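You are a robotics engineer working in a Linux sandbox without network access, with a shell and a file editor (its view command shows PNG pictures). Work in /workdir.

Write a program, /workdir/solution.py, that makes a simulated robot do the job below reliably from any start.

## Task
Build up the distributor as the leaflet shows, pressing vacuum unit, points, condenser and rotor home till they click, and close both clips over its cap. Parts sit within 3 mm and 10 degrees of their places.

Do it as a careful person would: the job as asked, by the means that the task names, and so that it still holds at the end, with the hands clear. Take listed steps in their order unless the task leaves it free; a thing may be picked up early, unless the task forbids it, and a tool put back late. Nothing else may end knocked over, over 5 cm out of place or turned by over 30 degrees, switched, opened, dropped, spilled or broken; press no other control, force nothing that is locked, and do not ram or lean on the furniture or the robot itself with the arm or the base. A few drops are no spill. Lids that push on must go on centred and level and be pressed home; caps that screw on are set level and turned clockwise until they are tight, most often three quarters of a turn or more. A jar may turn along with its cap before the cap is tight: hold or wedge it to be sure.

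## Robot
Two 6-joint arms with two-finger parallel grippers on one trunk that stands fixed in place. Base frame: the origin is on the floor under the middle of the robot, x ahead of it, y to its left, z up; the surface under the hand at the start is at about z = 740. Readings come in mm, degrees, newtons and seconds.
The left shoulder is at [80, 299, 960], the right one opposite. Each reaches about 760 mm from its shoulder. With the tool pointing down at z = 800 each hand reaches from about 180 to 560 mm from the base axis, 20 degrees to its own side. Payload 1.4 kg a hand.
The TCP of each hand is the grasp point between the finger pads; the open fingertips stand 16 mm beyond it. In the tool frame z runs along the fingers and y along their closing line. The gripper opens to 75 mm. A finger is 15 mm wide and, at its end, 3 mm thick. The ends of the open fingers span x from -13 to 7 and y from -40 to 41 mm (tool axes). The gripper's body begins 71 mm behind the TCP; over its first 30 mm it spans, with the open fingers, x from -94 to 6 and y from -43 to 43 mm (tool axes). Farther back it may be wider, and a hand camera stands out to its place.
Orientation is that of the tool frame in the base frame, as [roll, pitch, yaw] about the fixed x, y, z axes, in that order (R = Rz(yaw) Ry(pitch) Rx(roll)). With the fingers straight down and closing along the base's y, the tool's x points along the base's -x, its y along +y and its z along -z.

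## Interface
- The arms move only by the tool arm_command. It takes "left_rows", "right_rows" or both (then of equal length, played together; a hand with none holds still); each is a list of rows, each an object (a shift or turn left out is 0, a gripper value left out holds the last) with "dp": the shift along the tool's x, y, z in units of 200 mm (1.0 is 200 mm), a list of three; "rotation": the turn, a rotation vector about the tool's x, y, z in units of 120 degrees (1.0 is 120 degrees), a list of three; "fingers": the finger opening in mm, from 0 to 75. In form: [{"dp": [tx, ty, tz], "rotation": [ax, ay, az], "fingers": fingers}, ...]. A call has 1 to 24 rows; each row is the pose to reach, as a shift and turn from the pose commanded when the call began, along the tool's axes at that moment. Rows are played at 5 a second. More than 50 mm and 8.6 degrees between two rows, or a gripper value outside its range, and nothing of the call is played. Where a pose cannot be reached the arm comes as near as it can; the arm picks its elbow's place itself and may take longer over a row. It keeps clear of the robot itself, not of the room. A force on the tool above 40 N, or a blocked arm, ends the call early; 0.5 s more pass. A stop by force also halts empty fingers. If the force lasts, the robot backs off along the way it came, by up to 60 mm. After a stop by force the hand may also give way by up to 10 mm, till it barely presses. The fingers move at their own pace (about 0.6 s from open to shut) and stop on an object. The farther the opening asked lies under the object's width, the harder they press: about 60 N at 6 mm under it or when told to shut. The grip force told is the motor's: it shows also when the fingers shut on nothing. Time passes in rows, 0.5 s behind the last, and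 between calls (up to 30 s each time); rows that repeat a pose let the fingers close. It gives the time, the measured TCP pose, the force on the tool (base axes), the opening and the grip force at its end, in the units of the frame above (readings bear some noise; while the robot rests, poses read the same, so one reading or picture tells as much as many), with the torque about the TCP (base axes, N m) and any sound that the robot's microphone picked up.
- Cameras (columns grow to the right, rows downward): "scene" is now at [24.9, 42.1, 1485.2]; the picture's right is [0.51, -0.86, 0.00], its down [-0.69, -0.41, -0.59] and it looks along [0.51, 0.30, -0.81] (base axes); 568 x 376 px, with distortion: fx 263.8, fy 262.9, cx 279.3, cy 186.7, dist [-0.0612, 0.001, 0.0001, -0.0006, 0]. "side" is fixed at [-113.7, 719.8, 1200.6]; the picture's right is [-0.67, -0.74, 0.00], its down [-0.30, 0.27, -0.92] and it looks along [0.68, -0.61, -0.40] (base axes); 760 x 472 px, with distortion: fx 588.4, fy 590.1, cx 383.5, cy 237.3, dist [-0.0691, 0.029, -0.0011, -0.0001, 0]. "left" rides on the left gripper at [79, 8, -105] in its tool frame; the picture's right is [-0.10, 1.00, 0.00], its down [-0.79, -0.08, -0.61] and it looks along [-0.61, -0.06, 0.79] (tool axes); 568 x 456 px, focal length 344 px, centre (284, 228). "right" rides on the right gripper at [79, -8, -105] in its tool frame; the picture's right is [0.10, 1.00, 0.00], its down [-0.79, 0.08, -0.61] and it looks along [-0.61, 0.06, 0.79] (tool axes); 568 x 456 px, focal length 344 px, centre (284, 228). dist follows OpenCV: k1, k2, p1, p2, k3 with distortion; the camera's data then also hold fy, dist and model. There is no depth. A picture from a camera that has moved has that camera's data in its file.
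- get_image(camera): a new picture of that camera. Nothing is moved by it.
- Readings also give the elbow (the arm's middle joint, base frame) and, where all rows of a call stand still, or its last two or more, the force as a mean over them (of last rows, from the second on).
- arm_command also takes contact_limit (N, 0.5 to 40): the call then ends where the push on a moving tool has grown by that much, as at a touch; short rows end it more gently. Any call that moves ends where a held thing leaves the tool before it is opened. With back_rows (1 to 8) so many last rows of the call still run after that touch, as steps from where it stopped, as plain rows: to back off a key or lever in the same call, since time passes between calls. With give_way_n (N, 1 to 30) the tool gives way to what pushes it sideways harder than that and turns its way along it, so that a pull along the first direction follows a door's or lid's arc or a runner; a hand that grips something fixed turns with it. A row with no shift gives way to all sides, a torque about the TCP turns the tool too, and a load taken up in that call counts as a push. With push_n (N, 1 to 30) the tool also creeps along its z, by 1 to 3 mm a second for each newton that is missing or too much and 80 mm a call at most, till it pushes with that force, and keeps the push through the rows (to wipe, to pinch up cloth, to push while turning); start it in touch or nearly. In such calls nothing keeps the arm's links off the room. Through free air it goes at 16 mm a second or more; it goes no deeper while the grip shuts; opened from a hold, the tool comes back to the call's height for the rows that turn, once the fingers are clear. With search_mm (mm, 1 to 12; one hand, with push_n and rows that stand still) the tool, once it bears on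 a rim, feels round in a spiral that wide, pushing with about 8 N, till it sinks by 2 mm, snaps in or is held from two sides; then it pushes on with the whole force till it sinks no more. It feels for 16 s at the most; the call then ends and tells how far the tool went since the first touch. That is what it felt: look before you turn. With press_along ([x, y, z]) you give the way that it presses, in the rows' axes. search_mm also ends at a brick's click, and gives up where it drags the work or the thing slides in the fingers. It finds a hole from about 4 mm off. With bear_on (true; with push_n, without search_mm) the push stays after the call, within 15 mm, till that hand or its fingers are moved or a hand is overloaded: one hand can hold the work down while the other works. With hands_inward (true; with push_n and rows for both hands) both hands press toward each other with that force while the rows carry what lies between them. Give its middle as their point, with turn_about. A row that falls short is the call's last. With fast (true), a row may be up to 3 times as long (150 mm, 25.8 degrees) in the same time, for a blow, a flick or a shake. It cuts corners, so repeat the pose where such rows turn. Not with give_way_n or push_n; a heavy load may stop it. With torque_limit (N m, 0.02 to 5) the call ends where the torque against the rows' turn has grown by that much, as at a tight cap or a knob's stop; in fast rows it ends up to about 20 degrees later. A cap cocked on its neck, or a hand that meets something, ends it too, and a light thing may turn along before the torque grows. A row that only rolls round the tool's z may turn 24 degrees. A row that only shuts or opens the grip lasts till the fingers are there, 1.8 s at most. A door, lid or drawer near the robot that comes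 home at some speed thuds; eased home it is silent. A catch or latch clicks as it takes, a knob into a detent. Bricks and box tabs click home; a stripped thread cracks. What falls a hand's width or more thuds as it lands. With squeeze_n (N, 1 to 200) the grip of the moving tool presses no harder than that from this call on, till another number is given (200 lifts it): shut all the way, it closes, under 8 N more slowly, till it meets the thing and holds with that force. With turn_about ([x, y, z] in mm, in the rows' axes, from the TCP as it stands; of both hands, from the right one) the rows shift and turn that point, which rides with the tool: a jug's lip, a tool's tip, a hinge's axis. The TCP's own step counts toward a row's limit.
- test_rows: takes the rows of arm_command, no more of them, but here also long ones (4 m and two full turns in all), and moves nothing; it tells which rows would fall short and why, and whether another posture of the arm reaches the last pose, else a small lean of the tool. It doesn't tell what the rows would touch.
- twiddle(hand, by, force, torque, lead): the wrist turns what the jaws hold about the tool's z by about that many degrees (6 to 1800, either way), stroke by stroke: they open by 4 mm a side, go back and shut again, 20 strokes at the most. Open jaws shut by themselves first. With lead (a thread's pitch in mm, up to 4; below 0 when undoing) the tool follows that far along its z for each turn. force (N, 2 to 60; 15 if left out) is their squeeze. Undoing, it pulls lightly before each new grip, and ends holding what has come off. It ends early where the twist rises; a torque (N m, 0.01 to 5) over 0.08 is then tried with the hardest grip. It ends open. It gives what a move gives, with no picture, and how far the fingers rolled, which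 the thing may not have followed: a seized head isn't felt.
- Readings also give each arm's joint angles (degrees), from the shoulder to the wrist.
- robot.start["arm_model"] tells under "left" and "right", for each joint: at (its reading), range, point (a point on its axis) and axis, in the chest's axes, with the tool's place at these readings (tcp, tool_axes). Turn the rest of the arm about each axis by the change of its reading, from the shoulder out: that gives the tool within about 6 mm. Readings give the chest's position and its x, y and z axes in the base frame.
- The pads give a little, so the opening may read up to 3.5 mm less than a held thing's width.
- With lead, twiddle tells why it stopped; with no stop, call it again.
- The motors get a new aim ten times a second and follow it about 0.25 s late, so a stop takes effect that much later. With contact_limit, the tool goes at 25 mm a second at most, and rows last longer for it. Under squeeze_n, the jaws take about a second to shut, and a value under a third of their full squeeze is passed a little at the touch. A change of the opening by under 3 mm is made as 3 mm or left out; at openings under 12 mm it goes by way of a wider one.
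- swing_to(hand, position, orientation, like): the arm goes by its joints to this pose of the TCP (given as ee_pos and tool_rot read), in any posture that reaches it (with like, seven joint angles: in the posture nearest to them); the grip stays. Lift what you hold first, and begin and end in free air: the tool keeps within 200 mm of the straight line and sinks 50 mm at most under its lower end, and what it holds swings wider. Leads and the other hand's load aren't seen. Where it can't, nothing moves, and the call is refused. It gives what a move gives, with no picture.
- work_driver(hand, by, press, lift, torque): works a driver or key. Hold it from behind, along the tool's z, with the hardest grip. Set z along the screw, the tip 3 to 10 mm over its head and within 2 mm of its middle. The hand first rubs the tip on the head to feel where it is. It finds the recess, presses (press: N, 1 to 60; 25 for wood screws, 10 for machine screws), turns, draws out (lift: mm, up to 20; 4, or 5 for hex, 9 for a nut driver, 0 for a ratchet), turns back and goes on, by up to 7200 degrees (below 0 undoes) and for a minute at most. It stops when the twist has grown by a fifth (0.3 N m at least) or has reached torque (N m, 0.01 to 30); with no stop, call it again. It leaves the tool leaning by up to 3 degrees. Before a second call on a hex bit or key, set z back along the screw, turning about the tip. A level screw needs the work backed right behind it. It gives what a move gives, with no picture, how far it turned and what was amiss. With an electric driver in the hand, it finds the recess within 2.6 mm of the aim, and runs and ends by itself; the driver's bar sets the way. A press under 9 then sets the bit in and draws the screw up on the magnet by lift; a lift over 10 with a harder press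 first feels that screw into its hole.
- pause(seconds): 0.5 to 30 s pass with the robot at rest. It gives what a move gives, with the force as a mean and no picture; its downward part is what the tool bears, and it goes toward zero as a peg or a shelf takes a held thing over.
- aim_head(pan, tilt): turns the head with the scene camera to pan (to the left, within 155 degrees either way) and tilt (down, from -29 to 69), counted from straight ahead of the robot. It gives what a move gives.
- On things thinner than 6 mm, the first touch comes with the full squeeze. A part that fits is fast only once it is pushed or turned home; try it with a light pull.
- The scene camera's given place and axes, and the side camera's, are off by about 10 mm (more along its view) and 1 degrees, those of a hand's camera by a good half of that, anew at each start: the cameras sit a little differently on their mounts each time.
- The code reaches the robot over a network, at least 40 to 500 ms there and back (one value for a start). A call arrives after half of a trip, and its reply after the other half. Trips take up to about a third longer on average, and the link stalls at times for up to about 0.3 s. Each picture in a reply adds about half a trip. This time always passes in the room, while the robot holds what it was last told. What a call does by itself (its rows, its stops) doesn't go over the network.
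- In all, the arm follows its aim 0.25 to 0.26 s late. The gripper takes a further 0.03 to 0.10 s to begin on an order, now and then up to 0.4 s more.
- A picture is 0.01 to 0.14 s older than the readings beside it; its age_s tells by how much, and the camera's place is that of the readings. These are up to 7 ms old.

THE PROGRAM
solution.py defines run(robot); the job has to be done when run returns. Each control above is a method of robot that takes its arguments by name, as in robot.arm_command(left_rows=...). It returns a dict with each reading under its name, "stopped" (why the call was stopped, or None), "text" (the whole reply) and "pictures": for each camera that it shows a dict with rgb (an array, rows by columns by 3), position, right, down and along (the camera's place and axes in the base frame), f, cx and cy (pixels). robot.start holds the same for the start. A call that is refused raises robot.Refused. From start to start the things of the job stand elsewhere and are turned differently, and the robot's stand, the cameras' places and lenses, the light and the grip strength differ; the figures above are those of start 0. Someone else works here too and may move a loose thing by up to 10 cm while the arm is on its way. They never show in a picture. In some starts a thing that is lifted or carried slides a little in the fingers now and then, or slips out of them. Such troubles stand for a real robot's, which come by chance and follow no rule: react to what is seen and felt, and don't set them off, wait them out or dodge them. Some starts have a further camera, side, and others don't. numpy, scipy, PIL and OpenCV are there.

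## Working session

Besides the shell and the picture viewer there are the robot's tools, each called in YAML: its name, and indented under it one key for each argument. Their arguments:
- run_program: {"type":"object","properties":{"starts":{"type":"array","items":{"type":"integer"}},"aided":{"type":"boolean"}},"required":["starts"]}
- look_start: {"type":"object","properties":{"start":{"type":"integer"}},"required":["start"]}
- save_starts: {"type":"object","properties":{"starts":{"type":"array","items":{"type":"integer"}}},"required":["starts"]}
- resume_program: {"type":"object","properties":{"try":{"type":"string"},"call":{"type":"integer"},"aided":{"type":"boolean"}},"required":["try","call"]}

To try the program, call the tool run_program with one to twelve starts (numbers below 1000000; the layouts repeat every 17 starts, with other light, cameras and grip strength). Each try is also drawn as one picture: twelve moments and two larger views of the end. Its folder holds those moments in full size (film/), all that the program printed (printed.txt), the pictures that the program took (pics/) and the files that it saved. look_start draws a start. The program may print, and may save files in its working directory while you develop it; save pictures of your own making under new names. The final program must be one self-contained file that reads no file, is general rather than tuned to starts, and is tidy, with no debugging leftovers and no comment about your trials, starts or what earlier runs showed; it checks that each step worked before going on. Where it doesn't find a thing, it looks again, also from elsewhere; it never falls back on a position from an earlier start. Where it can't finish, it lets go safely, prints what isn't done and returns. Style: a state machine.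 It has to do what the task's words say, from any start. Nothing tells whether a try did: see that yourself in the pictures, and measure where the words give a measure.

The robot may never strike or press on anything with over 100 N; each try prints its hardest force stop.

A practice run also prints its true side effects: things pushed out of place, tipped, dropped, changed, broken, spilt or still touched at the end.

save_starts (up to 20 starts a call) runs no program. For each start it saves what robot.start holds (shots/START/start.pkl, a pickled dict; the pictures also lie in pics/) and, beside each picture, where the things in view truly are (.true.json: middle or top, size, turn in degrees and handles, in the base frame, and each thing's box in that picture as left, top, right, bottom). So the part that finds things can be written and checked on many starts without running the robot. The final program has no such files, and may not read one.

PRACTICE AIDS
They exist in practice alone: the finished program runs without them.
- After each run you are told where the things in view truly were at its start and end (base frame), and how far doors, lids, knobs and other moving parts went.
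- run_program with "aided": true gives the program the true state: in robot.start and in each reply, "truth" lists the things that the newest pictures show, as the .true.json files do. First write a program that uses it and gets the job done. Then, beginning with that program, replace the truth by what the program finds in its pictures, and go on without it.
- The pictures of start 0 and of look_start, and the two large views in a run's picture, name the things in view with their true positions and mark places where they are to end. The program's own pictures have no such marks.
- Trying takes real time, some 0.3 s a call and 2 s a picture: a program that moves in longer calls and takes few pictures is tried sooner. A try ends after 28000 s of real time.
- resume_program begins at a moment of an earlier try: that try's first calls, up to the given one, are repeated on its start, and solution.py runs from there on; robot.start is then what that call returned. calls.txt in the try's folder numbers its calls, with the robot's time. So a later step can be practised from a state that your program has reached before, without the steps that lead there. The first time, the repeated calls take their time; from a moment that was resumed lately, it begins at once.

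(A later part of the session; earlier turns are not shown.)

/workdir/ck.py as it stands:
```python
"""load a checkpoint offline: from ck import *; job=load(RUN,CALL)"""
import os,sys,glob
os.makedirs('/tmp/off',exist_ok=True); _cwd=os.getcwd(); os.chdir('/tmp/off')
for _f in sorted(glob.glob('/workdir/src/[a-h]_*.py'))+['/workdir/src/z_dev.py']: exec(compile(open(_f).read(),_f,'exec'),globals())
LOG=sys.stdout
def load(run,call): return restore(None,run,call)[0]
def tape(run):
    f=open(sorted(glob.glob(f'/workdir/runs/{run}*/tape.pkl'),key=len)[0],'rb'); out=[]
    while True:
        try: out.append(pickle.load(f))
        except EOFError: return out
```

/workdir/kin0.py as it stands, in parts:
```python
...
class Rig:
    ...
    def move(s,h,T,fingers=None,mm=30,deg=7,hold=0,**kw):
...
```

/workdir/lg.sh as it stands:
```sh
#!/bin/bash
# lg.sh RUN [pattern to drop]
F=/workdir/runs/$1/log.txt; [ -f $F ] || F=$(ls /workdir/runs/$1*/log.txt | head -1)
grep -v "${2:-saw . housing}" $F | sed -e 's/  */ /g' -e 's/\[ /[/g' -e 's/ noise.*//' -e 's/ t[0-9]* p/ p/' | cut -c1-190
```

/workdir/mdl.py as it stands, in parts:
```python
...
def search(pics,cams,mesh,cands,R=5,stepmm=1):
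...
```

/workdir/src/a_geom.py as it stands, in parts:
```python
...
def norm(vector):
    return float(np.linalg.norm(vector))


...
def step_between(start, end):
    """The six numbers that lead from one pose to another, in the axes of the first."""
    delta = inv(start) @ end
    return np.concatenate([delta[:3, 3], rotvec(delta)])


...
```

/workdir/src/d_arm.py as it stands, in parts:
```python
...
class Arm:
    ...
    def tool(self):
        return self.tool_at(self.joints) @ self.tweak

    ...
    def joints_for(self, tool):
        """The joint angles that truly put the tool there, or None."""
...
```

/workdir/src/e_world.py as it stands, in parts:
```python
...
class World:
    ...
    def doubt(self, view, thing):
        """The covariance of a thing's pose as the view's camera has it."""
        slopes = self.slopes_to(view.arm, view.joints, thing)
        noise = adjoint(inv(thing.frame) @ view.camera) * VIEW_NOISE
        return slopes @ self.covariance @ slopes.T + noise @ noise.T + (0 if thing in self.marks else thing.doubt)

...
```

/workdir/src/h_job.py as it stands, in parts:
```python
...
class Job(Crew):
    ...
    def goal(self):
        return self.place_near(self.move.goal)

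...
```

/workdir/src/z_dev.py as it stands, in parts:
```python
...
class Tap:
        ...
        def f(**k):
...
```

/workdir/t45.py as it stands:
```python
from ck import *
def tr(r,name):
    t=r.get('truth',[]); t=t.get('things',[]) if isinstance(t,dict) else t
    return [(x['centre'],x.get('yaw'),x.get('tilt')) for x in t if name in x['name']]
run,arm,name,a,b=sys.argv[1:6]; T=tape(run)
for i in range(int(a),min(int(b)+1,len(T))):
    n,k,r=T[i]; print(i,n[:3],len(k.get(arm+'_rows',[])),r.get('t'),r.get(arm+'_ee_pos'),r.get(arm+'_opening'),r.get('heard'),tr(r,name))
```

```bash
cd /workdir; f(){ ./lg.sh $1 'saw . housing' | awk -v a=$2 -v b=$3 '{c=substr($1,2)+0; if (c>=a && c<=b) print}' | cut -c1-175; }; f 042_start17 285 312; f 042_start18 303 326; f 042_start48 255 304
```

```text
[285 p65] wiggle [0.4 0. 7.4] -> [-0.8 -0. 5.3] F [-1.1 0.2 -1.1]
[286 p66] held weight 0.48 0.39 0.96 vs prior [0.74 0.9 0.48 -0.63 0.11 -1.37] open 16.2
[286 p66] saw l plate 0.46 0.47 0.42 at [518.36 179.6 823.02] miss [-0.19 0.11 -0.28 0. 0.03 -0.06]
[286 p66] saw l shaft 0.44 0.68 0.71 at [522.86 179.46 820.79] miss [0.31 -0.04 -0.02 0.21 0.09 0.23]
[286 p66] SIGHT miss [-1.46 -0.11 5.16] rot [0.3 -0.5 -0.5] F [-1.1 0.2 -1.1] truth [([500.0, 187.0, 856.0], 91.0, 0), ([571.0, 90.0, 744.0], -10.0, 0)]
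[287 p66] glide [-0.8 0.4 0.5] lag [-0.3 -0.7 0.6 -0.8 -0.4 0.2]
[287 p66] STATE bed_in 
[287 p66] STATE release 
[288 p66] push 0 miss [-0.8 -0.1 -0.4] F [2.2 -1.2 0.9] clicks 3
[290 p66] glide [-1.6 0.4 -4.3] lag [0. -1. -0.5 0.3 -0.1 0.2]
[291 p66] STATE check 
[292 p67] saw l plate 0.51 0.17 0.35 at [518.34 179.59 823. ] miss [-0.32 -0.3 -0.45 -0.02 0.05 -0.1 ]
[292 p67] saw l shaft 0.44 0.77 0.78 at [522.85 179.7 820.82] miss [-0.09 1.05 0.18 -0.11 0.09 0.21]
[292 p67] saw l weight 0.55 0.80 0.96 at [511.24 194.58 849.97] miss [1.09 1.66 -0.3 -0.01 -0.07 -3.82]
[292 p67] STATE choose 
[292 p67] STATE approach weight left tilt 24/24 w15.3 cost 22.9 final False firm False shoved False from [581.14 94.87 744.3 ] to [339.25 31.51 740.17]
[294 p68] NOT SEEN plate 0.23 0.08 0.09
[294 p68] saw l shaft 0.40 0.84 0.13 at [522.95 179.71 820.83] miss [0.76 1.24 0.64 -0.06 -0.15 0.42]
[294 p68] saw l weight 0.60 0.43 0.10 at [581. 93.11 744.3 ] miss [-0. -0. -0.02 -0. 0. 0. ]
[294 p68] STATE grip 
[295 p68] glide [-0.5 0.4 0.9] lag [-0.2 0.3 1.1 -1. 0.3 -0.4]
[296 p69] saw l weight 0.65 0.57 0.94 at [580.93 93.33 744.27] miss [-0.27 0.52 -0.42 0.06 0.04 -0.28]
[297 p69] glide [0.2 0.5 2.4] lag [-0.1 0.5 1.4 -1.5 -0.2 -0.4]
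[298 p69] glide [0. 0.7 7.1] lag [0.4 1.4 0.2 -0.9 0.3 -0.2]
[299 p69] glide [3.5 -1.1 7.7] lag [0.3 1.2 0.1 -0.8 -0.1 0.4]
[300 p69] glide [3.2 -0.9 7.3] lag [0.2 2.1 0.2 -0.5 -0.6 0.4]
[301 p69] glide [3. -0.6 7.6] lag [0.2 1.3 0.2 0.2 -0.7 0.4]
[302 p69] SETBACK grip the fingers did not close on the weight as they should
[302 p69] STATE recover 
[304 p69] glide [-1.1 1. -5. ] lag [0.1 -0.8 -0.9 1. -0.4 0.4]
[304 p69] STATE choose 
[304 p69] STATE approach weight left tilt 24/24 w15.3 cost 24.8 final False firm False shoved False from [580.93 93.33 744.27] to [339.35 31.69 740.16]
[306 p70] saw l shaft 0.42 0.84 0.13 at [522.97 179.75 820.86] miss [1.14 0.96 1.3 -0.05 -0.2 -0.04]
[306 p70] saw l weight 0.68 0.91 0.14 at [585.22 98.6 744.3 ] miss [0. 0. 0.11 0.04 -0.02 0. ]
[306 p70] STATE choose 
[306 p70] STATE approach weight right tilt 50/50 w15.3 cost 23.6 final False firm False shoved False from [585.22 98.6 744.3 ] to [338.55 157.65 740.24]
[312 p71] NOT SEEN shaft 0.10 0.36 0.12
[312 p71] saw r weight 0.70 0.60 0.83 at [586.51 98.67 744.28] miss [0. 0. -0.23 0.04 -0. 0. ]
[312 p71] STATE grip 
[303 p70] glide [1.8 0.4 -0.5] lag [0.1 -1.2 0.3 -0.3 -0.1 0.1]
[304 p70] STATE check 
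[305 p71] saw l plate 0.59 0.79 0.21 at [514.93 177.13 822.85] miss [0.07 0.13 -0.28 0.01 0.01 -0. ]
[305 p71] saw l shaft 0.55 0.70 0.77 at [519.2 177.18 820.71] miss [-0.05 1.24 0.09 -0.15 -0.04 -0.4 ]
[305 p71] saw l weight 0.65 0.92 0.97 at [508.52 192.06 849.96] miss [1.08 0.71 -0.01 0.1 0.05 -2. ]
[305 p71] STATE choose 
[305 p71] STATE approach weight right tilt -21/-21 w15.3 cost 11.2 final False firm False shoved False from [550.3 67.98 744.3 ] to [365.82 3.3 740.29]
[310 p72] saw r weight 0.65 0.79 0.99 at [548.6 68.05 744.3 ] miss [0. -0. -0.11 -0.02 -0.01 0. ]
[310 p72] STATE grip 
[311 p72] glide [1.3 -2.4 -1.5] lag [0.6 0.1 1.4 -1. -0.4 0.6]
[312 p73] saw r weight 0.68 0.75 0.85 at [548.65 68.21 744.29] miss [0.11 0.07 -0.28 -0.02 -0.01 0.02]
[313 p73] glide [5.5 0.2 4.7] lag [0.5 -0.1 1.5 -1.1 -0.4 0.6]
[314 p73] glide [8.3 1.6 8.3] lag [0.7 0.5 0.3 0.6 0.1 0.4]
[315 p73] glide [6.6 1.8 8.2] lag [0.6 1. 0.5 1.4 0.7 -0.1]
[316 p73] glide [6.6 2. 8. ] lag [0.8 0.8 0.8 1.2 1. 0.4]
[317 p73] glide [5.7 0.8 7.5] lag [0.7 0.9 1.5 1.1 0.9 0.2]
[318 p73] SETBACK grip the fingers did not close on the weight as they should
[318 p73] STATE recover 
[320 p73] glide [-3.3 -5. -12.2] lag [0.7 -1.7 0. 0.3 0.4 0.1]
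[320 p73] STATE choose 
[320 p73] STATE approach weight right tilt 48/48 w15.3 cost 11.8 final False firm False shoved False from [548.65 68.21 744.29] to [366.13 219.21 740.37]
[323 p74] saw r shaft 0.47 0.08 0.60 at [519.2 177.15 820.85] miss [-0.32 -0.01 0.74 0.06 0.01 -0.07]
[323 p74] saw r weight 0.65 0.74 1.00 at [561.48 70.4 744.22] miss [-0. 0. -0.52 0.04 0.05 -0. ]
[323 p74] STATE choose 
[323 p74] STATE approach weight left tilt 18/18 w46 cost 10.9 final False firm False shoved False from [561.48 70.4 744.22] to [366.35 222.36 740.37]
[255 p61] STATE check 
[255 p61] STATE choose 
[255 p61] STATE approach shaft right tilt -21/-20 w11.8 cost 8.4 final False firm False shoved False from [279.16 -318.58 763.59] to [429.65 -82.14 742.51]
[258 p62] saw r shaft 0.52 0.68 1.00 at [279.79 -315.83 762.68] miss [0.05 -0. -0.02 0. 0. 0. ]
[258 p62] STATE grip 
[259 p62] glide [-0.1 3.4 25.6] lag [0.5 3.5 2.4 -6.4 1.6 0.2]
[260 p63] saw r shaft 0.44 0.69 1.00 at [280.19 -314.49 761.77] miss [0.74 -1.36 -1.56 1.6 0.34 -0.17]
[261 p63] glide [-4.3 3.2 38.5] lag [0.2 4.7 3.1 -10. 1. 0.5]
[263 p63] glide [-7.4 2.4 43. ] lag [0.1 4.8 3.4 -11.7 1.5 0.3]
[265 p63] glide [-10.3 2.5 43. ] lag [0. 4.6 3.2 -12.1 0.9 0.1]
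[267 p63] glide [-13.2 2.6 42.8] lag [-0.1 4.5 2.9 -12.2 0.9 -0. ]
[269 p63] glide [-15.4 2. 42.8] lag [-0.1 4.2 2.9 -12.6 0.9 0. ]
[270 p63] SETBACK grip the fingers did not close on the shaft as they should
[270 p63] STATE recover 
[272 p63] glide [-1.5 -1.2 -1.3] lag [-0.2 -0.9 -0.2 0.3 0.2 -0.1]
[272 p63] STATE choose 
[272 p63] STATE approach shaft right tilt -20/-20 w11.8 cost 9.9 final False firm False shoved False from [280.19 -314.49 761.77] to [429.65 -82.14 742.5 ]
[274 p64] saw r shaft 0.50 0.67 1.00 at [245.55 -323.76 762.97] miss [-0.23 0.04 0.11 0. 0. 0. ]
[274 p64] STATE choose 
[274 p64] STATE approach shaft right tilt -21/-21 w11.8 cost 10.3 final False firm False shoved False from [245.55 -323.76 762.97] to [466.54 -146.03 742.5 ]
[276 p65] saw r shaft 0.55 0.71 1.00 at [245.68 -323.88 763.1 ] miss [-0.55 0.08 0.26 0. 0. 0. ]
[276 p65] STATE grip 
[277 p65] glide [-3.8 -1.2 -1.4] lag [0. -0.2 0.5 -0.8 -0.6 0.2]
[278 p66] NOT SEEN shaft 0.05 -0.26 1.00
[278 p66] SETBACK grip the shaft is not between the fingers
[278 p66] STATE recover 
[280 p66] glide [-0.7 0. -0.5] lag [0.5 -0.7 0. 0.3 -0.4 0.2]
[280 p66] STATE choose 
[280 p66] STATE approach shaft right tilt -21/-21 w11.8 cost 12.4 final False firm False shoved False from [245.68 -323.88 763.1 ] to [466.54 -146.03 742.5 ]
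[282 p67] saw r shaft 0.52 0.67 1.00 at [245.26 -307.58 762.92] miss [-0.26 -0.01 0.12 0. 0. 0. ]
[282 p67] STATE choose 
[282 p67] STATE approach shaft right tilt -23/-23 w11.8 cost 11.7 final False firm False shoved False from [245.26 -307.58 762.92] to [429.65 -82.14 742.5 ]
[284 p68] saw r shaft 0.53 0.67 1.00 at [245.37 -308.01 763.07] miss [-0.4 -0.02 0.19 0. 0. 0. ]
[284 p68] STATE grip 
[285 p68] glide [-5.8 6.8 24.9] lag [-0.2 3.1 1.8 -7.2 1.8 -0.1]
[286 p69] saw r shaft 0.33 0.58 0.99 at [242.37 -308.23 762.21] miss [4.53 4.29 4.28 0.33 -1.41 0.65]
[287 p69] glide [-3.5 7.4 37.6] lag [-0.1 4.3 3.2 -10.7 3. 0.1]
[289 p69] glide [-25.3 9.9 40.9] lag [-0.1 3. 1.7 -13.5 3.1 0.4]
[291 p69] glide [-26. 10.1 40.8] lag [-0.1 2.6 1.9 -13.8 3. 0.3]
[293 p69] glide [-27.2 10.5 40.8] lag [-0.1 2.5 1.8 -13.9 3.1 0.3]
[295 p69] glide [-28.1 10.5 40.3] lag [-0.1 2.3 1.7 -13.9 3. 0.1]
[296 p69] SETBACK grip the fingers did not close on the shaft as they should
[296 p69] STATE recover 
[298 p69] glide [-1.7 0.3 -1.3] lag [0.2 -1. -0.1 0.2 0.3 0.1]
[298 p69] STATE choose 
[298 p69] STATE approach shaft right tilt -24/-23 w11.8 cost 13.7 final False firm False shoved False from [242.37 -308.23 762.21] to [429.65 -82.14 742.5 ]
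[300 p70] saw r shaft 0.46 0.47 1.00 at [199.59 -305.41 763.36] miss [0.67 -0.37 -0.36 0. 0. 0. ]
[300 p70] STATE choose 
[300 p70] STATE approach shaft right tilt -20/-20 w11.8 cost 9.6 final False firm False shoved False from [199.59 -305.41 763.36] to [466.54 -146.03 743.76]
[302 p71] saw r shaft 0.53 0.42 1.00 at [199.79 -305.08 763.32] miss [-0.77 0.12 0.36 0. 0. 0. ]
[302 p71] STATE choose 
[302 p71] STATE approach shaft right tilt -21/-21 w11.8 cost 12.4 final False firm False shoved False from [199.79 -305.08 763.32] to [466.54 -146.03 742.5 ]
[304 p72] saw r shaft 0.52 0.39 1.00 at [199.66 -305.08 763.43] miss [-0.97 0.15 0.46 0. 0. 0. ]
[304 p72] STATE grip 
```

```bash
cd /workdir; python3 t45.py 042_start48 right shaft 258 284; python3 t45.py 042_start17 left weight 292 308
```

```text
258 get 0 None None None None [([287.0, -315.0, 762.0], 87.0, 65)]
259 arm 12 580.4 [288.6, -310.9, 810.5] 24.0 None [([287.0, -312.0, 762.0], 87.0, 65)]
260 get 0 None None None None [([287.0, -312.0, 762.0], 87.0, 65)]
261 arm 23 586.1 [285.2, -309.0, 809.1] 24.0 None [([285.0, -312.0, 762.0], 87.0, 65)]
262 arm 24 591.6 [285.4, -309.5, 810.0] 24.0 None [([283.0, -312.0, 762.0], 87.0, 65)]
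263 arm 12 594.6 [281.9, -309.9, 808.5] 24.0 None [([282.0, -312.0, 762.0], 87.0, 65)]
264 arm 24 600.1 [281.9, -310.1, 809.8] 24.0 None [([280.0, -312.0, 762.0], 87.0, 65)]
265 arm 12 603.2 [278.9, -309.8, 808.5] 24.0 None [([279.0, -312.0, 762.0], 87.0, 65)]
266 arm 24 608.7 [279.3, -309.8, 809.5] 24.0 None [([277.0, -312.0, 762.0], 87.0, 65)]
267 arm 12 611.8 [276.0, -309.8, 808.3] 24.0 None [([276.0, -312.0, 762.0], 87.0, 65)]
268 arm 24 617.3 [276.6, -310.4, 809.6] 24.0 None [([274.0, -313.0, 762.0], 87.0, 65)]
269 arm 12 620.4 [273.7, -310.8, 808.2] 24.0 None [([273.0, -313.0, 762.0], 87.0, 65)]
270 arm 4 622.1 [285.9, -312.2, 764.8] 0.0 None [([255.0, -318.0, 762.0], 82.0, 65)]
271 arm 4 623.8 [286.2, -312.0, 764.7] 24.0 None [([253.0, -325.0, 762.0], 74.0, 65)]
272 arm 12 626.8 [288.0, -315.7, 790.0] 24.0 None [([253.0, -323.0, 762.0], 74.0, 65)]
273 arm 15 632.5 [289.6, -313.3, 820.2] 24.0 None [([253.0, -323.0, 762.0], 74.0, 65)]
274 get 0 None None None None [([253.0, -323.0, 762.0], 74.0, 65)]
275 arm 9 639.7 [254.2, -327.0, 822.1] 24.0 None [([253.0, -323.0, 762.0], 74.0, 65)]
276 get 0 None None None None [([253.0, -323.0, 762.0], 74.0, 65)]
277 arm 15 644.7 [250.0, -328.2, 783.8] 24.0 None [([262.0, -296.0, 763.0], 60.0, 66)]
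278 get 0 None None None None [([263.0, -295.0, 763.0], 61.0, 66)]
279 arm 4 646.6 [250.3, -328.3, 783.6] 24.0 None [([255.0, -305.0, 762.0], 58.0, 65)]
280 arm 7 648.7 [253.3, -326.2, 791.8] 24.0 None [([253.0, -308.0, 762.0], 58.0, 65)]
281 arm 15 654.7 [254.0, -325.9, 821.7] 24.0 None [([253.0, -308.0, 762.0], 58.0, 65)]
282 get 0 None None None None [([253.0, -308.0, 762.0], 58.0, 65)]
283 arm 8 660.3 [250.9, -307.6, 820.8] 24.0 None [([253.0, -308.0, 762.0], 58.0, 65)]
284 get 0 None None None None [([253.0, -308.0, 762.0], 58.0, 65)]
292 get 0 None None None None [([500.0, 190.0, 850.0], 87.0, 1), ([571.0, 90.0, 744.0], -10.0, 0)]
293 arm 18 643.0 [561.7, 104.7, 809.2] 25.2 None [([500.0, 190.0, 850.0], 87.0, 1), ([571.0, 90.0, 744.0], -10.0, 0)]
294 get 0 None None None None [([500.0, 190.0, 850.0], 87.0, 1), ([571.0, 90.0, 744.0], -10.0, 0)]
295 arm 10 646.5 [563.9, 103.0, 775.8] 25.2 None [([500.0, 190.0, 850.0], 87.0, 1), ([571.0, 90.0, 744.0], -10.0, 0)]
296 get 0 None None None None [([500.0, 190.0, 850.0], 87.0, 1), ([571.0, 90.0, 744.0], -10.0, 0)]
297 arm 8 648.8 [564.2, 102.7, 763.5] 25.2 None [([500.0, 190.0, 850.0], 87.0, 1), ([571.0, 90.0, 744.0], -10.0, 0)]
298 arm 8 651.0 [563.4, 101.2, 763.2] 25.0 None [([500.0, 190.0, 850.0], 87.0, 1), ([571.0, 90.0, 744.0], -10.0, 0)]
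299 arm 8 653.1 [567.0, 99.4, 763.6] 25.0 None [([500.0, 190.0, 850.0], 87.0, 1), ([573.0, 89.0, 744.0], -9.0, 0)]
300 arm 7 655.1 [566.7, 99.6, 763.3] 25.0 None [([500.0, 190.0, 850.0], 87.0, 1), ([573.0, 89.0, 744.0], -9.0, 0)]
301 arm 10 657.7 [566.5, 99.9, 763.6] 25.2 None [([500.0, 190.0, 850.0], 87.0, 1), ([573.0, 89.0, 744.0], -9.0, 0)]
302 arm 4 659.3 [566.8, 99.5, 762.6] 0.0 None [([500.0, 190.0, 850.0], 87.0, 1), ([575.0, 95.0, 745.0], -16.0, 0)]
303 arm 4 660.8 [567.0, 99.8, 762.7] 24.8 None [([500.0, 190.0, 850.0], 87.0, 1), ([575.0, 95.0, 745.0], -16.0, 0)]
304 arm 12 663.8 [562.2, 101.3, 776.2] 25.0 None [([500.0, 190.0, 850.0], 87.0, 1), ([576.0, 95.0, 744.0], -16.0, 0)]
305 arm 7 667.7 [562.0, 101.0, 809.0] 25.0 None [([500.0, 190.0, 850.0], 87.0, 1), ([576.0, 95.0, 744.0], -16.0, 0)]
306 get 0 None None None None [([500.0, 190.0, 850.0], 87.0, 1), ([576.0, 95.0, 744.0], -16.0, 0)]
307 arm 24 675.6 [304.2, 418.7, 997.0] 25.0 None [([500.0, 190.0, 850.0], 87.0, 1), ([576.0, 95.0, 744.0], -16.0, 0)]
308 arm 6 677.4 [200.2, 420.1, 980.3] 25.0 None [([500.0, 190.0, 850.0], 87.0, 1), ([576.0, 95.0, 744.0], -16.0, 0)]
```

```bash
cd /workdir; f(){ ./lg.sh $1 'saw . housing' | awk -v a=$2 -v b=$3 '{c=substr($1,2)+0; if (c>=a && c<=b) print}' | cut -c1-175; }; f 042_start48 28 58; f 042_start23 275 293; f 042_start27 254 273
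```

```text
[28 p12] saw r cap 0.46 0.77 1.00 at [347.81 -523.13 789.87] miss [-2.32 -0.65 0.65 0.13 0.31 0.61]
[28 p12] saw r weight 0.64 0.66 1.00 at [327.63 -714. 744.3 ] miss [0. 0. -0.14 0. -0.01 0. ]
[28 p12] STATE choose 
[28 p12] STATE approach rotor right tilt 9/9 w42 cost 8.6 final False firm False shoved False from [559.91 -249.38 748.95] to [331.96 -229.11 740.23]
[32 p13] saw r rotor 0.54 0.45 0.46 at [561.24 -250.76 748.96] miss [0. 0.01 0.28 0.03 -0.01 0. ]
[32 p13] STATE grip 
[33 p13] glide [-0.2 -0.9 0.8] lag [-0.2 0.6 0.7 -0.7 0.3 0.2]
[34 p14] SETBACK grip the rotor is not between the fingers
[34 p14] STATE recover 
[36 p14] glide [-1.6 0.4 -3.4] lag [0.3 -1.2 -0. -0. -0.2 0.1]
[36 p14] STATE choose 
[36 p14] STATE approach rotor right tilt 9/9 w42 cost 10.4 final False firm False shoved False from [561.24 -250.76 748.96] to [331.97 -229.21 740.23]
[38 p15] saw r rotor 0.57 0.55 0.47 at [561.59 -249.37 748.96] miss [0. 0.01 0.38 0.04 -0.01 0. ]
[38 p15] STATE grip 
[39 p15] glide [-1.2 -0.2 -1.9] lag [0.2 0.7 -0.1 -0.1 -0.3 -0.1]
[40 p16] SETBACK grip the rotor is not between the fingers
[40 p16] STATE recover 
[42 p16] glide [-1.4 -0. -3.3] lag [0.2 -1.1 -0.4 0.3 0.1 0.1]
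[42 p16] STATE choose 
[42 p16] STATE approach rotor right tilt 9/9 w42 cost 12.3 final False firm False shoved False from [561.59 -249.37 748.96] to [331.96 -229.12 740.23]
[44 p17] saw r rotor 0.56 0.47 0.50 at [561.9 -249.99 748.96] miss [0. 0. 0.27 0.03 -0.01 0. ]
[44 p17] STATE grip 
[45 p17] glide [-1.4 -0.1 -4.5] lag [-0.2 0.4 -0.1 0.1 -0.1 -0.1]
[46 p18] SETBACK grip the rotor is not between the fingers
[46 p18] STATE recover 
[48 p18] glide [-0.9 -0.3 -2.1] lag [-0.2 -1.2 0.2 -0.2 0.2 -0. ]
[48 p18] STATE choose 
[48 p18] STATE approach rotor right tilt 9/9 w42 cost 14.2 final False firm False shoved False from [561.9 -249.99 748.96] to [331.96 -229.12 740.23]
[50 p19] saw r rotor 0.55 0.52 0.50 at [561.46 -249.62 748.96] miss [-0. 0. 0.29 0.03 0.01 -0. ]
[50 p19] STATE grip 
[51 p19] glide [0.7 -0.2 1.9] lag [-0.1 0.4 1. -0.9 0.4 0.2]
[52 p20] saw r rotor 0.58 0.63 0.09 at [561.11 -249.73 748.95] miss [-0.28 -1.06 -0.44 -0.07 0.01 0.28]
[53 p20] glide [-2.3 -0.2 -4.1] lag [-0.1 0.7 -0.4 0.2 0.3 -0.2]
[54 p20] glide [-0.1 -0.2 0.2] lag [-0.2 0.4 0.3 -0.3 -0.2 -0.1]
[56 p20] glide [-2.1 0.1 -4.5] lag [-0.2 -1.4 0.2 -0.3 -0.1 -0.1]
[58 p21] held rotor 0.53 0.68 0.48 vs prior [-0. 0. 0. 0. 0. 0.] open 41.0
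[58 p21] STATE convey 
[58 p21] STATE set_down rotor right tilt 14/14 w42 cost 0.2 final False firm False shoved False from [561.11 -249.73 748.95] to [331.96 -229.09 740.23]
[275 p72] saw l plate 0.54 0.58 0.27 at [507.35 231.08 822.91] miss [-0.57 -0.85 -0.49 -0.1 0.08 -0.06]
[275 p72] saw l shaft 0.42 0.83 1.00 at [510.8 230.6 825.57] miss [-1.95 -0.41 -3.25 0.27 0.83 -0.33]
[275 p72] STATE choose 
[275 p72] STATE approach shaft left tilt 0/0 w11.6 cost 0.0 final True firm True shoved False from [510.8 230.6 825.57] to [511.53 231.54 773.6 ]
[277 p73] saw l plate 0.60 0.88 0.19 at [507.39 231.11 822.96] miss [0.03 -0.09 0.11 -0.01 -0. 0.03]
[277 p73] saw l shaft 0.37 0.44 1.00 at [511.36 230.5 825.61] miss [0.28 -0.81 -1.6 -0.15 0.11 1.11]
[277 p73] STATE grip 
[278 p73] glide [1. -0.4 0.7] lag [-0.4 0.4 0.8 -0.6 -0.4 0.6]
[279 p74] saw l shaft 0.42 0.68 0.94 at [511.4 230.62 825.3 ] miss [0.14 -0.44 -2.49 -0.25 0.11 0.27]
[280 p74] glide [-2. -1. -4.7] lag [-0.4 0.5 -0.4 0.2 -0.3 0.1]
[281 p74] glide [-0.7 -0.9 -0.1] lag [-0.4 0.5 -0.1 -0.2 -0.2 -0.3]
[282 p74] glide [0.1 -0.2 -0.3] lag [-0.2 -0.8 0.2 -0.3 -0.1 -0.2]
[284 p75] held shaft 0.46 0.74 0.86 vs prior [-1.57 -0.41 2.32 -0.23 0.07 3.86] open 10.7
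[284 p75] STATE convey 
[284 p75] STATE line_up shaft left tilt 0/0 w11.6 cost 0.0 final True firm True shoved False from [511.4 230.62 825.3 ] to [511.53 231.54 773.6 ]
[284 p75] SETBACK line_up the left arm cannot reach a pose
[284 p75] STATE recover 
[285 p75] STATE release 
[287 p75] TEXT stopped in row 4 (left hand): the arm was blocked; the commanded pose is now the measured one None [] []
[287 p75] push 0 miss [-5.8 9.7 -0.3] F [0.8 0.1 0.2] clicks 3
[287 p75] SETBACK release the left arm was stopped: stopped in row 4 (left hand): the arm was blocked; the commanded pose is now the measured one
[287 p75] STATE recover 
[288 p75] STATE release 
[289 p75] push 0 miss [4.2 6.3 0.5] F [4. 0.2 -1.9] clicks 3
[291 p75] glide [-2.4 -0.8 -2.8] lag [0. -0.1 -2. 0.2 -0.4 6.7]
[292 p75] STATE check 
[293 p76] saw l plate 0.67 0.56 0.18 at [507.4 231.15 822.98] miss [0.26 0.39 0.04 0.06 -0.02 -0. ]
[293 p76] saw l shaft 0.56 0.25 1.00 at [511.67 231.49 820.65] miss [-0.23 -0. 0.23 -0.11 0.09 -1.29]
[293 p76] STATE choose 
[293 p76] STATE approach weight left tilt 10/10 w15.3 cost 1.6 final True firm True shoved False from [383.74 60.67 744.3 ] to [511.62 231.6 845.6 ]
[254 p58] saw l shaft 0.48 0.45 0.90 at [500.49 77.45 826.36] miss [0.3 -0.72 0.36 0.28 -0.01 -0. ]
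[254 p58] STATE choose 
[254 p58] STATE approach shaft left tilt -10/-10 w11.6 cost 1.8 final True firm True shoved False from [500.49 77.45 826.36] to [499.65 77.96 773.61]
[257 p59] saw l plate 0.63 0.40 0.16 at [495.92 78.34 823.26] miss [-0.41 0.32 0.03 0.07 0.03 0.07]
[257 p59] saw l shaft 0.52 0.81 0.96 at [500.51 77.66 826.33] miss [0.27 0.4 -0.39 0.07 0.15 0.25]
[257 p59] STATE grip 
[258 p59] glide [-1.4 0.3 -2.6] lag [-0.3 0.5 -0. -0.3 -0.4 0.2]
[259 p60] saw l shaft 0.52 0.74 0.89 at [500.45 77.77 826.19] miss [0.06 1.43 -1.03 0.13 0.18 0.26]
[260 p60] glide [1.5 -0.5 2.7] lag [-0.3 0.4 1. -1. -0.4 0.1]
[261 p60] glide [1.2 -1.6 2.3] lag [-0.3 0.2 1.7 -1.3 -0.1 0. ]
[262 p60] glide [4.4 -1.4 5.7] lag [-0.2 -0.3 0.8 -0.7 0.5 -0.1]
[263 p60] glide [0.4 -0.3 2. ] lag [-0.2 0.8 0.7 0.4 0.7 -0. ]
[264 p60] glide [-0.2 0.5 1.6] lag [-0.2 0.7 -0.2 0.1 0.4 -0. ]
[266 p61] held shaft 0.51 0.73 0.86 vs prior [1.4 -0.06 1.52 -0.2 -0.55 0.49] open 11.0
[266 p61] STATE convey 
[266 p61] STATE line_up shaft left tilt -10/-10 w11.6 cost 1.8 final True firm True shoved False from [500.45 77.77 826.19] to [499.65 77.96 773.61]
[266 p61] SETBACK line_up the left arm cannot reach a pose
[266 p61] STATE recover 
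[267 p61] STATE release 
[269 p61] push 0 miss [1.4 -0.6 3.6] F [-3. 4.3 -2.1] clicks 3
[271 p61] glide [-0.8 -0.1 -0.1] lag [0.3 -0.6 -0.4 0.1 0.5 -0.1]
[272 p61] STATE check 
[273 p62] saw l plate 0.61 0.33 0.12 at [495.89 78.21 823.19] miss [-0.19 -0.73 0.03 -0.1 0.03 -0.03]
[273 p62] saw l shaft 0.54 0.61 0.99 at [499.86 78.26 820.55] miss [0.01 -0.53 -0.34 0.07 0.03 -0.52]
[273 p62] STATE choose 
[273 p62] STATE approach weight left tilt 0/0 w15.3 cost 1.1 final True firm True shoved False from [402.76 297.31 744.3 ] to [499.99 77.75 845.62]
```

```bash
cd /workdir; ./lg.sh 042_start27 'glide' | awk -v a=410 -v b=470 '{c=substr($1,2)+0; if (c>=a && c<=b) print}' | cut -c1-175; cat g2.py
```

```text
[410 p91] saw r cap 0.46 0.85 1.00 at [590.99 -257.56 789.83] miss [-0.44 -0.27 -0.53 -0.31 0.5 -0. ]
[410 p91] STATE choose 
[410 p91] STATE approach cap right tilt 40/40 w17.2 cost 6.7 final True firm True shoved False from [590.99 -257.56 789.83] to [499.87 77.85 818.02]
[413 p92] saw r cap 0.53 0.78 0.40 at [587.39 -257.77 789.79] miss [-0.18 0.79 -1.13 0.91 0.21 -0. ]
[413 p92] STATE grip 
[415 p93] saw r cap 0.50 0.72 0.68 at [587.83 -257.58 789.72] miss [0.84 0.92 -1.66 0.58 -0.14 -0.07]
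[424 p94] held cap 0.46 0.59 0.90 vs prior [-0.14 0.16 0.05 0.17 0.28 0.09] open 17.1
[424 p94] STATE convey 
[424 p94] STATE line_up cap right tilt 40/40 w17.2 cost 5.0 final True firm True shoved False from [587.83 -257.58 789.72] to [499.87 77.85 818.02]
[426 p95] held cap 0.51 0.70 0.89 vs prior [-0.13 0.15 0.05 0.09 0.13 0.08] open 17.1
[426 p95] SIGHT miss [-2.23 -1.52 26.84] rot [0.7 -0.4 -0.2] F [3. 2.6 -0.7] truth [([510.0, 76.0, 889.0], 90.0, 1)]
[428 p96] held cap 0.51 0.72 0.89 vs prior [-0.13 0.16 0.1 0.06 0.16 0.06] open 17.1
[428 p96] SIGHT miss [0.14 -0.02 15.77] rot [0.2 0. 0.1] F [1.4 1.7 -0.9] truth [([512.0, 77.0, 879.0], 90.0, 1)]
[428 p96] STATE insert 
[433 p96] wiggle [0.2 -0.4 4.1] -> [-0.1 -0.3 3.2] F [-1.6 -1.7 1.2]
[434 p97] held cap 0.51 0.69 0.85 vs prior [-0.15 0.15 0.05 -0.06 0.38 -0.02] open 16.7
[434 p97] SIGHT miss [-0.43 -0.46 3.25] rot [0.1 -0.3 0.2] F [-1.6 -1.7 1.2] truth [([513.0, 76.0, 868.0], 90.0, 0)]
[435 p97] push 0 miss [0.7 -0.9 1.2] F [2.4 1.9 1.9] clicks 4
[443 p97] wiggle [1.8 1.6 9.4] -> [0.1 0. 3.7] F [-0.7 -1.2 2.6]
[444 p98] held cap 0.52 0.68 0.85 vs prior [-0.2 0.14 -0.01 -0.22 1.12 -0.2 ] open 16.7
[444 p98] SIGHT miss [-0.89 -0.55 3.72] rot [0.5 -0.5 0.4] F [-0.7 -1.2 2.6] truth [([513.0, 76.0, 869.0], 90.0, 1)]
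[445 p98] push 0 miss [1.1 -0.9 0.8] F [-1.1 -1.2 -0.5] clicks 4
[453 p98] wiggle [2.7 1.8 8.6] -> [0.5 0.9 4.2] F [-0.5 -0.9 3.6]
[454 p99] held cap 0.52 0.70 0.85 vs prior [-0.3 0.13 -0.05 -0.31 2.29 -0.42] open 16.7
[454 p99] SIGHT miss [-0.97 -0.12 4.26] rot [0.4 -0.9 0.3] F [-0.5 -0.9 3.6] truth [([514.0, 76.0, 869.0], 90.0, 1)]
[455 p99] push 0 miss [1. -0.9 0.1] F [0.7 -0.1 -0.5] clicks 4
[462 p99] wiggle [0.1 -0.5 4.2] -> [-0.8 -0.5 3.2] F [-2.9 -3.3 1. ]
[463 p100] held cap 0.53 0.69 0.85 vs prior [-0.32 0.1 -0.05 -0.44 2.41 -0.46] open 16.7
[463 p100] SIGHT miss [-1.01 -0.52 3.18] rot [-0.1 -0.3 0.5] F [-2.9 -3.3 1. ] truth [([513.0, 76.0, 868.0], 91.0, 0)]
[464 p100] push 0 miss [0.9 -1.5 1. ] F [0.3 0.3 -1.2] clicks 4
# g2.py RUN [pic nos] : whole pictures with the recorded fits
from g1 import *
run=sys.argv[1]; nos=eval(sys.argv[2]); P=pics(run); F=fits(run); out=[]
for n in nos:
    pic=Picture(P[n]); im=np.ascontiguousarray(P[n]['rgb'][:,:,::-1]).copy()
    for d in F:
        if d['pic']==n and len(sys.argv)<4:
            for p in Outline(pic,mesh_of(d['kind']),d['frame'],[(mesh_of(k),f) for k,f in d['others']],4).pixels: cv2.circle(im,tuple(np.round(p*8).astype(int)),6,(0,0,255) if d['label']=='not' else (0,255,0),-1,cv2.LINE_AA,3)
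    cv2.putText(im,f"p{n}",(2,14),0,.5,(0,255,255),1); out.append(im)
cv2.imwrite('v/a.png',tile(out,3 if len(out)!=4 else 2))
```

```bash
cd /workdir; cat > t49.py <<'E'
from ck import *
for run,call in (('042_start23',282),('042_start27',264)):
    c=max(int(f[:-4]) for f in os.listdir(f'/workdir/runs/{run}/ck') if int(f[:-4])<=call)
    job=load(run,c); m=job.move; a=m.arm
    print(c, step_between(job.part.frame,m.goal).round(), a.joints_for(job.part.frame@m.grasp.tool).round(), a.joints_for(m.goal@m.grasp.tool).round())
job=load('042_start27',428); a=job.move.arm
v=type('V',(),dict(arm=a,joints=a.joints,camera=a.tool@a.mount))
print(np.sqrt(np.diag(job.world.doubt(v,job.housing))))
E
python3 t49.py; python3 g2.py 042_start27 "[95,96,97]"; python3 g2.py 042_start48 "[13,14,20]"; cp v/a.png v/b.png; python3 g2.py 042_start27 "[95,96,97]"; python3 -c "
import cv2,numpy as np
cv2.imwrite('v/a.png',np.vstack([cv2.imread('v/a.png'),cv2.imread('v/b.png')]))"
```

```text
277 [  1.   1.  -5.  -0.   0. 150.] [ 4. 43. 69. 67. 90. 98.] [  14.   41.   74.   64.   89. -102.]
257 [ -0.   0.  -6.  -0.   0. 135.] [ 19.  49.  62.  65.  80. 110.] [  35.   52.   56.   68.   99. -100.]
[0.98 1.17 0.68 0.16 0.17 0.2 ]
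```

View /workdir/v/a.png

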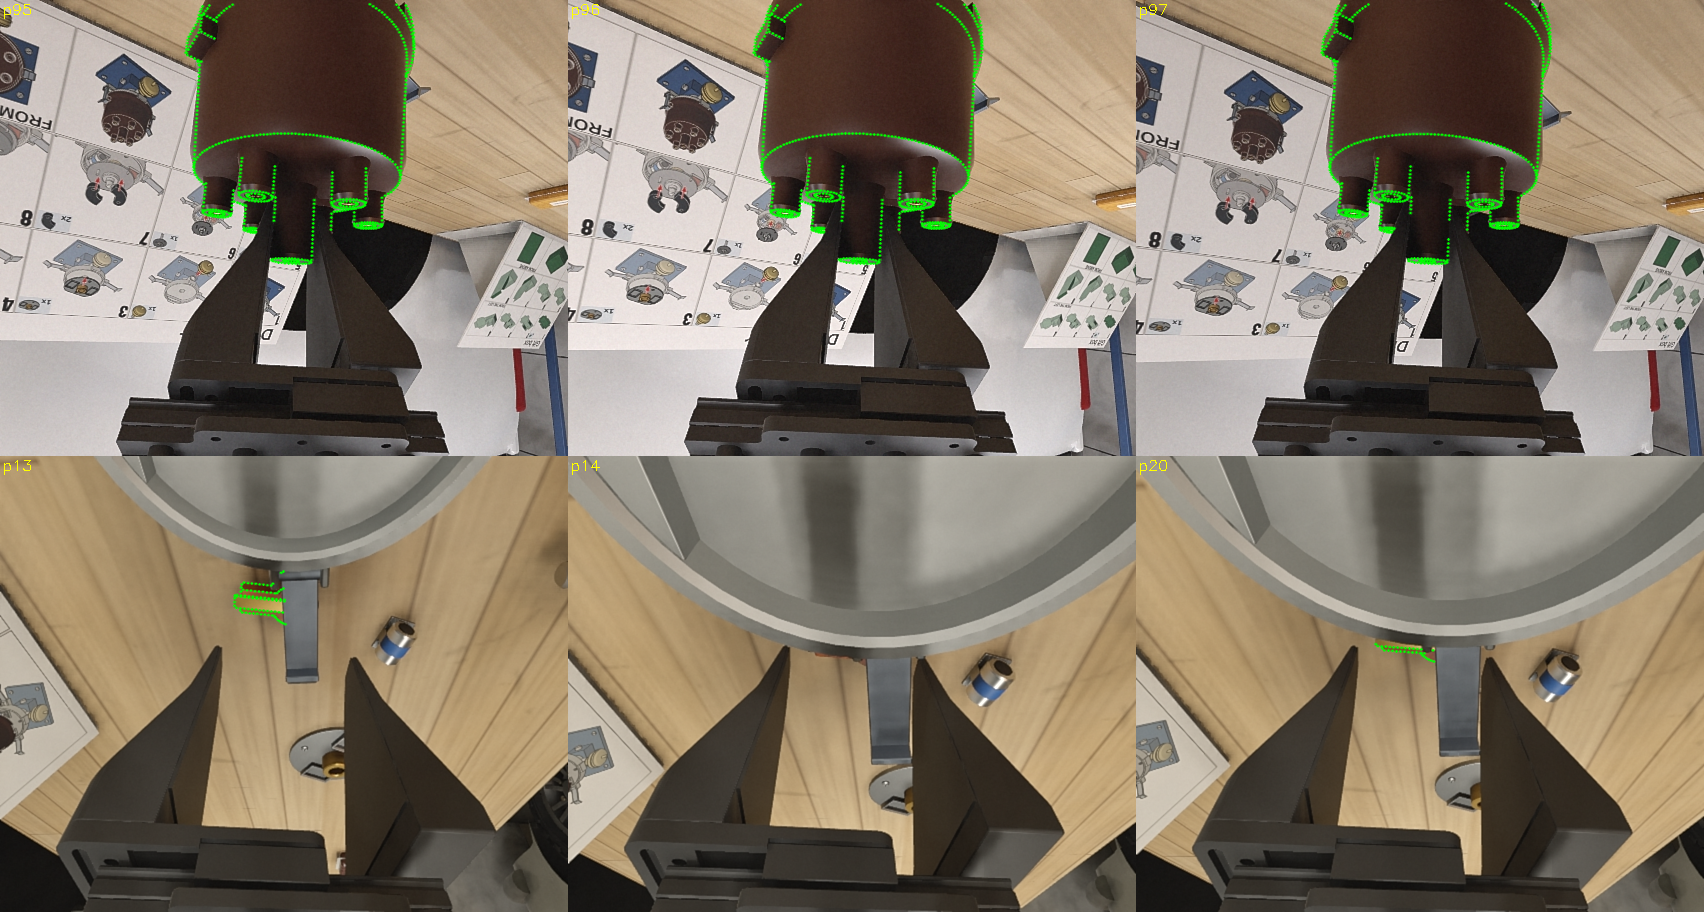

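```bash
cd /workdir; cat > t50.py <<'E'
import glob,re,collections,numpy as np
op=collections.defaultdict(list); ms=[]; m18=[]
for d in sorted(glob.glob('runs/04[012]_start*')):
    L=open(d+'/log.txt').read().split('\n'); w=None; st=None; gl=[]
    for l in L:
        m=re.search(r'STATE approach (\w+).* w([\d.]+) .*firm (\w+)',l)
        if m: w=m.groups()
        if 'STATE' in l: st=l.split()[4]; gl=[]
        if st=='grip' and 'glide' in l: gl.append((int(l[1:].split()[0]),np.linalg.norm(np.array(re.search(r'glide \[(.*?)\]',l).group(1).split(),float))))
        if st=='grip' and 'held' in l:
            op[w].append(float(l.split()[-1])); m18.append(gl[0][1])
            k=[g for i,g in enumerate(gl) if i==len(gl)-1 or gl[i+1][0]-g[0]==2 and i>1]
            ms.append((round(k[0][1],1),w[0],d[5:],k[0][0]))
for k,v in sorted(op.items()): print(k,len(v),min(v),np.median(v),max(v))
print(np.percentile(m18,[50,90,99,100])); print(np.percentile([m[0] for m in ms],[50,90,99,100]),sorted(ms)[-8:])
E
python3 t50.py
```

```text
Traceback (most recent call last):
  File "/workdir/t50.py", line 11, in <module>
    op[w].append(float(l.split()[-1])); m18.append(gl[0][1])
                 ~~~~~^^^^^^^^^^^^^^^
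ValueError: could not convert string to float: '[]'
```

```bash
cd /workdir; sed -i "s/'held' in l:/'  held' in l:/" t50.py; python3 t50.py
```

```text
('cap', '17.2', 'True') 27 16.3 16.8 17.1
('condenser', '16.4', 'False') 1 14.9 14.9 14.9
('condenser', '24', 'False') 2 22.8 22.8 22.8
('condenser', '24', 'True') 22 22.8 22.9 23.0
('plate', '23.2', 'False') 3 22.7 23.6 23.6
('plate', '23.2', 'True') 23 22.4 22.6 22.7
('points', '13.6', 'False') 1 13.0 13.0 13.0
('points', '17', 'False') 4 15.9 16.0 16.0
('points', '28', 'True') 46 26.6 27.0 27.4
('rotor', '24', 'False') 2 23.0 23.1 23.2
('rotor', '24', 'True') 20 22.5 23.0 23.4
('rotor', '42', 'False') 1 41.0 41.0 41.0
('shaft', '11.6', 'False') 3 10.8 10.8 10.9
('shaft', '11.6', 'True') 43 10.7 10.9 11.3
('shaft', '11.8', 'False') 3 10.0 10.2 11.0
('vacuum', '45.6', 'True') 22 44.2 44.5 44.6
('weight', '15.3', 'False') 3 14.6 14.8 15.2
('weight', '15.3', 'True') 48 15.5 16.4 17.0
('weight', '46', 'False') 27 44.2 44.9 44.9
[1.43527001 3.04302481 6.31664468 8.54458893]
[ 0.9  2.8  4.4 12.4] [(np.float64(3.9), 'shaft', '040_start11', 195), (np.float64(4.0), 'cap', '042_start23', 396), (np.float64(4.1), 'weight', '042_start37', 339), (np.float64(4.4), 'rotor', '041_start22', 38), (np.float64(4.4), 'vacuum', '040_start3', 84), (np.float64(4.7), 'condenser', '042_start37', 182), (np.float64(4.7), 'plate', '041_start26', 73), (np.float64(12.4), 'shaft', '040_start3', 282)]
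```

```bash
cd /workdir; cat > t51.py <<'E'
import glob,re,collections,numpy as np
out=collections.defaultdict(list)
for d in sorted(glob.glob('runs/04[0-9]_start*')):
    L=open(d+'/log.txt').read().split('\n'); w=None; st=None; n=0
    for l in L:
        m=re.search(r'STATE approach (\w+)',l)
        if m: w=m.group(1)
        if 'STATE' in l: st=l.split()[4]; n=0
        if ' glide' in l:
            n+=1; e=np.linalg.norm(np.array(re.search(r'glide \[(.*?)\]',l).group(1).split(),float))
            if e>9: out[st].append(f"{d[5:8]}/{d[14:]}:{l[1:].split()[0]} {w[:4]} #{n} {e:.0f}")
for k,v in out.items(): print(k,len(v),'; '.join(v[:40]))
E
python3 t51.py
```

```text
set_down 3 040/11:397 cap #1 11; 040/11:398 cap #2 16; 042/21:136 poin #2 9
grip 20 040/3:279 shaf #3 12; 040/3:280 shaf #4 13; 040/3:281 shaf #5 13; 040/3:282 shaf #6 12; 042/18:314 weig #3 12; 042/18:315 weig #4 11; 042/18:316 weig #5 11; 042/18:317 weig #6 9; 042/48:259 shaf #1 26; 042/48:261 shaf #2 39; 042/48:263 shaf #3 44; 042/48:265 shaf #4 44; 042/48:267 shaf #5 45; 042/48:269 shaf #6 46; 042/48:285 shaf #1 26; 042/48:287 shaf #2 38; 042/48:289 shaf #3 49; 042/48:291 shaf #4 49; 042/48:293 shaf #5 50; 042/48:295 shaf #6 50
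close_clip 3 041/26:562 cap #2 9; 042/17:480 cap #7 10; 042/27:629 cap #2 10
insert 4 041/31:267 shaf #6 10; 042/18:422 roto #19 9; 042/18:447 roto #35 9; 042/27:511 cap #59 9
line_up 2 042/18:261 shaf #1 10; 042/19:318 shaf #1 10
recover 1 042/18:320 weig #1 14
```

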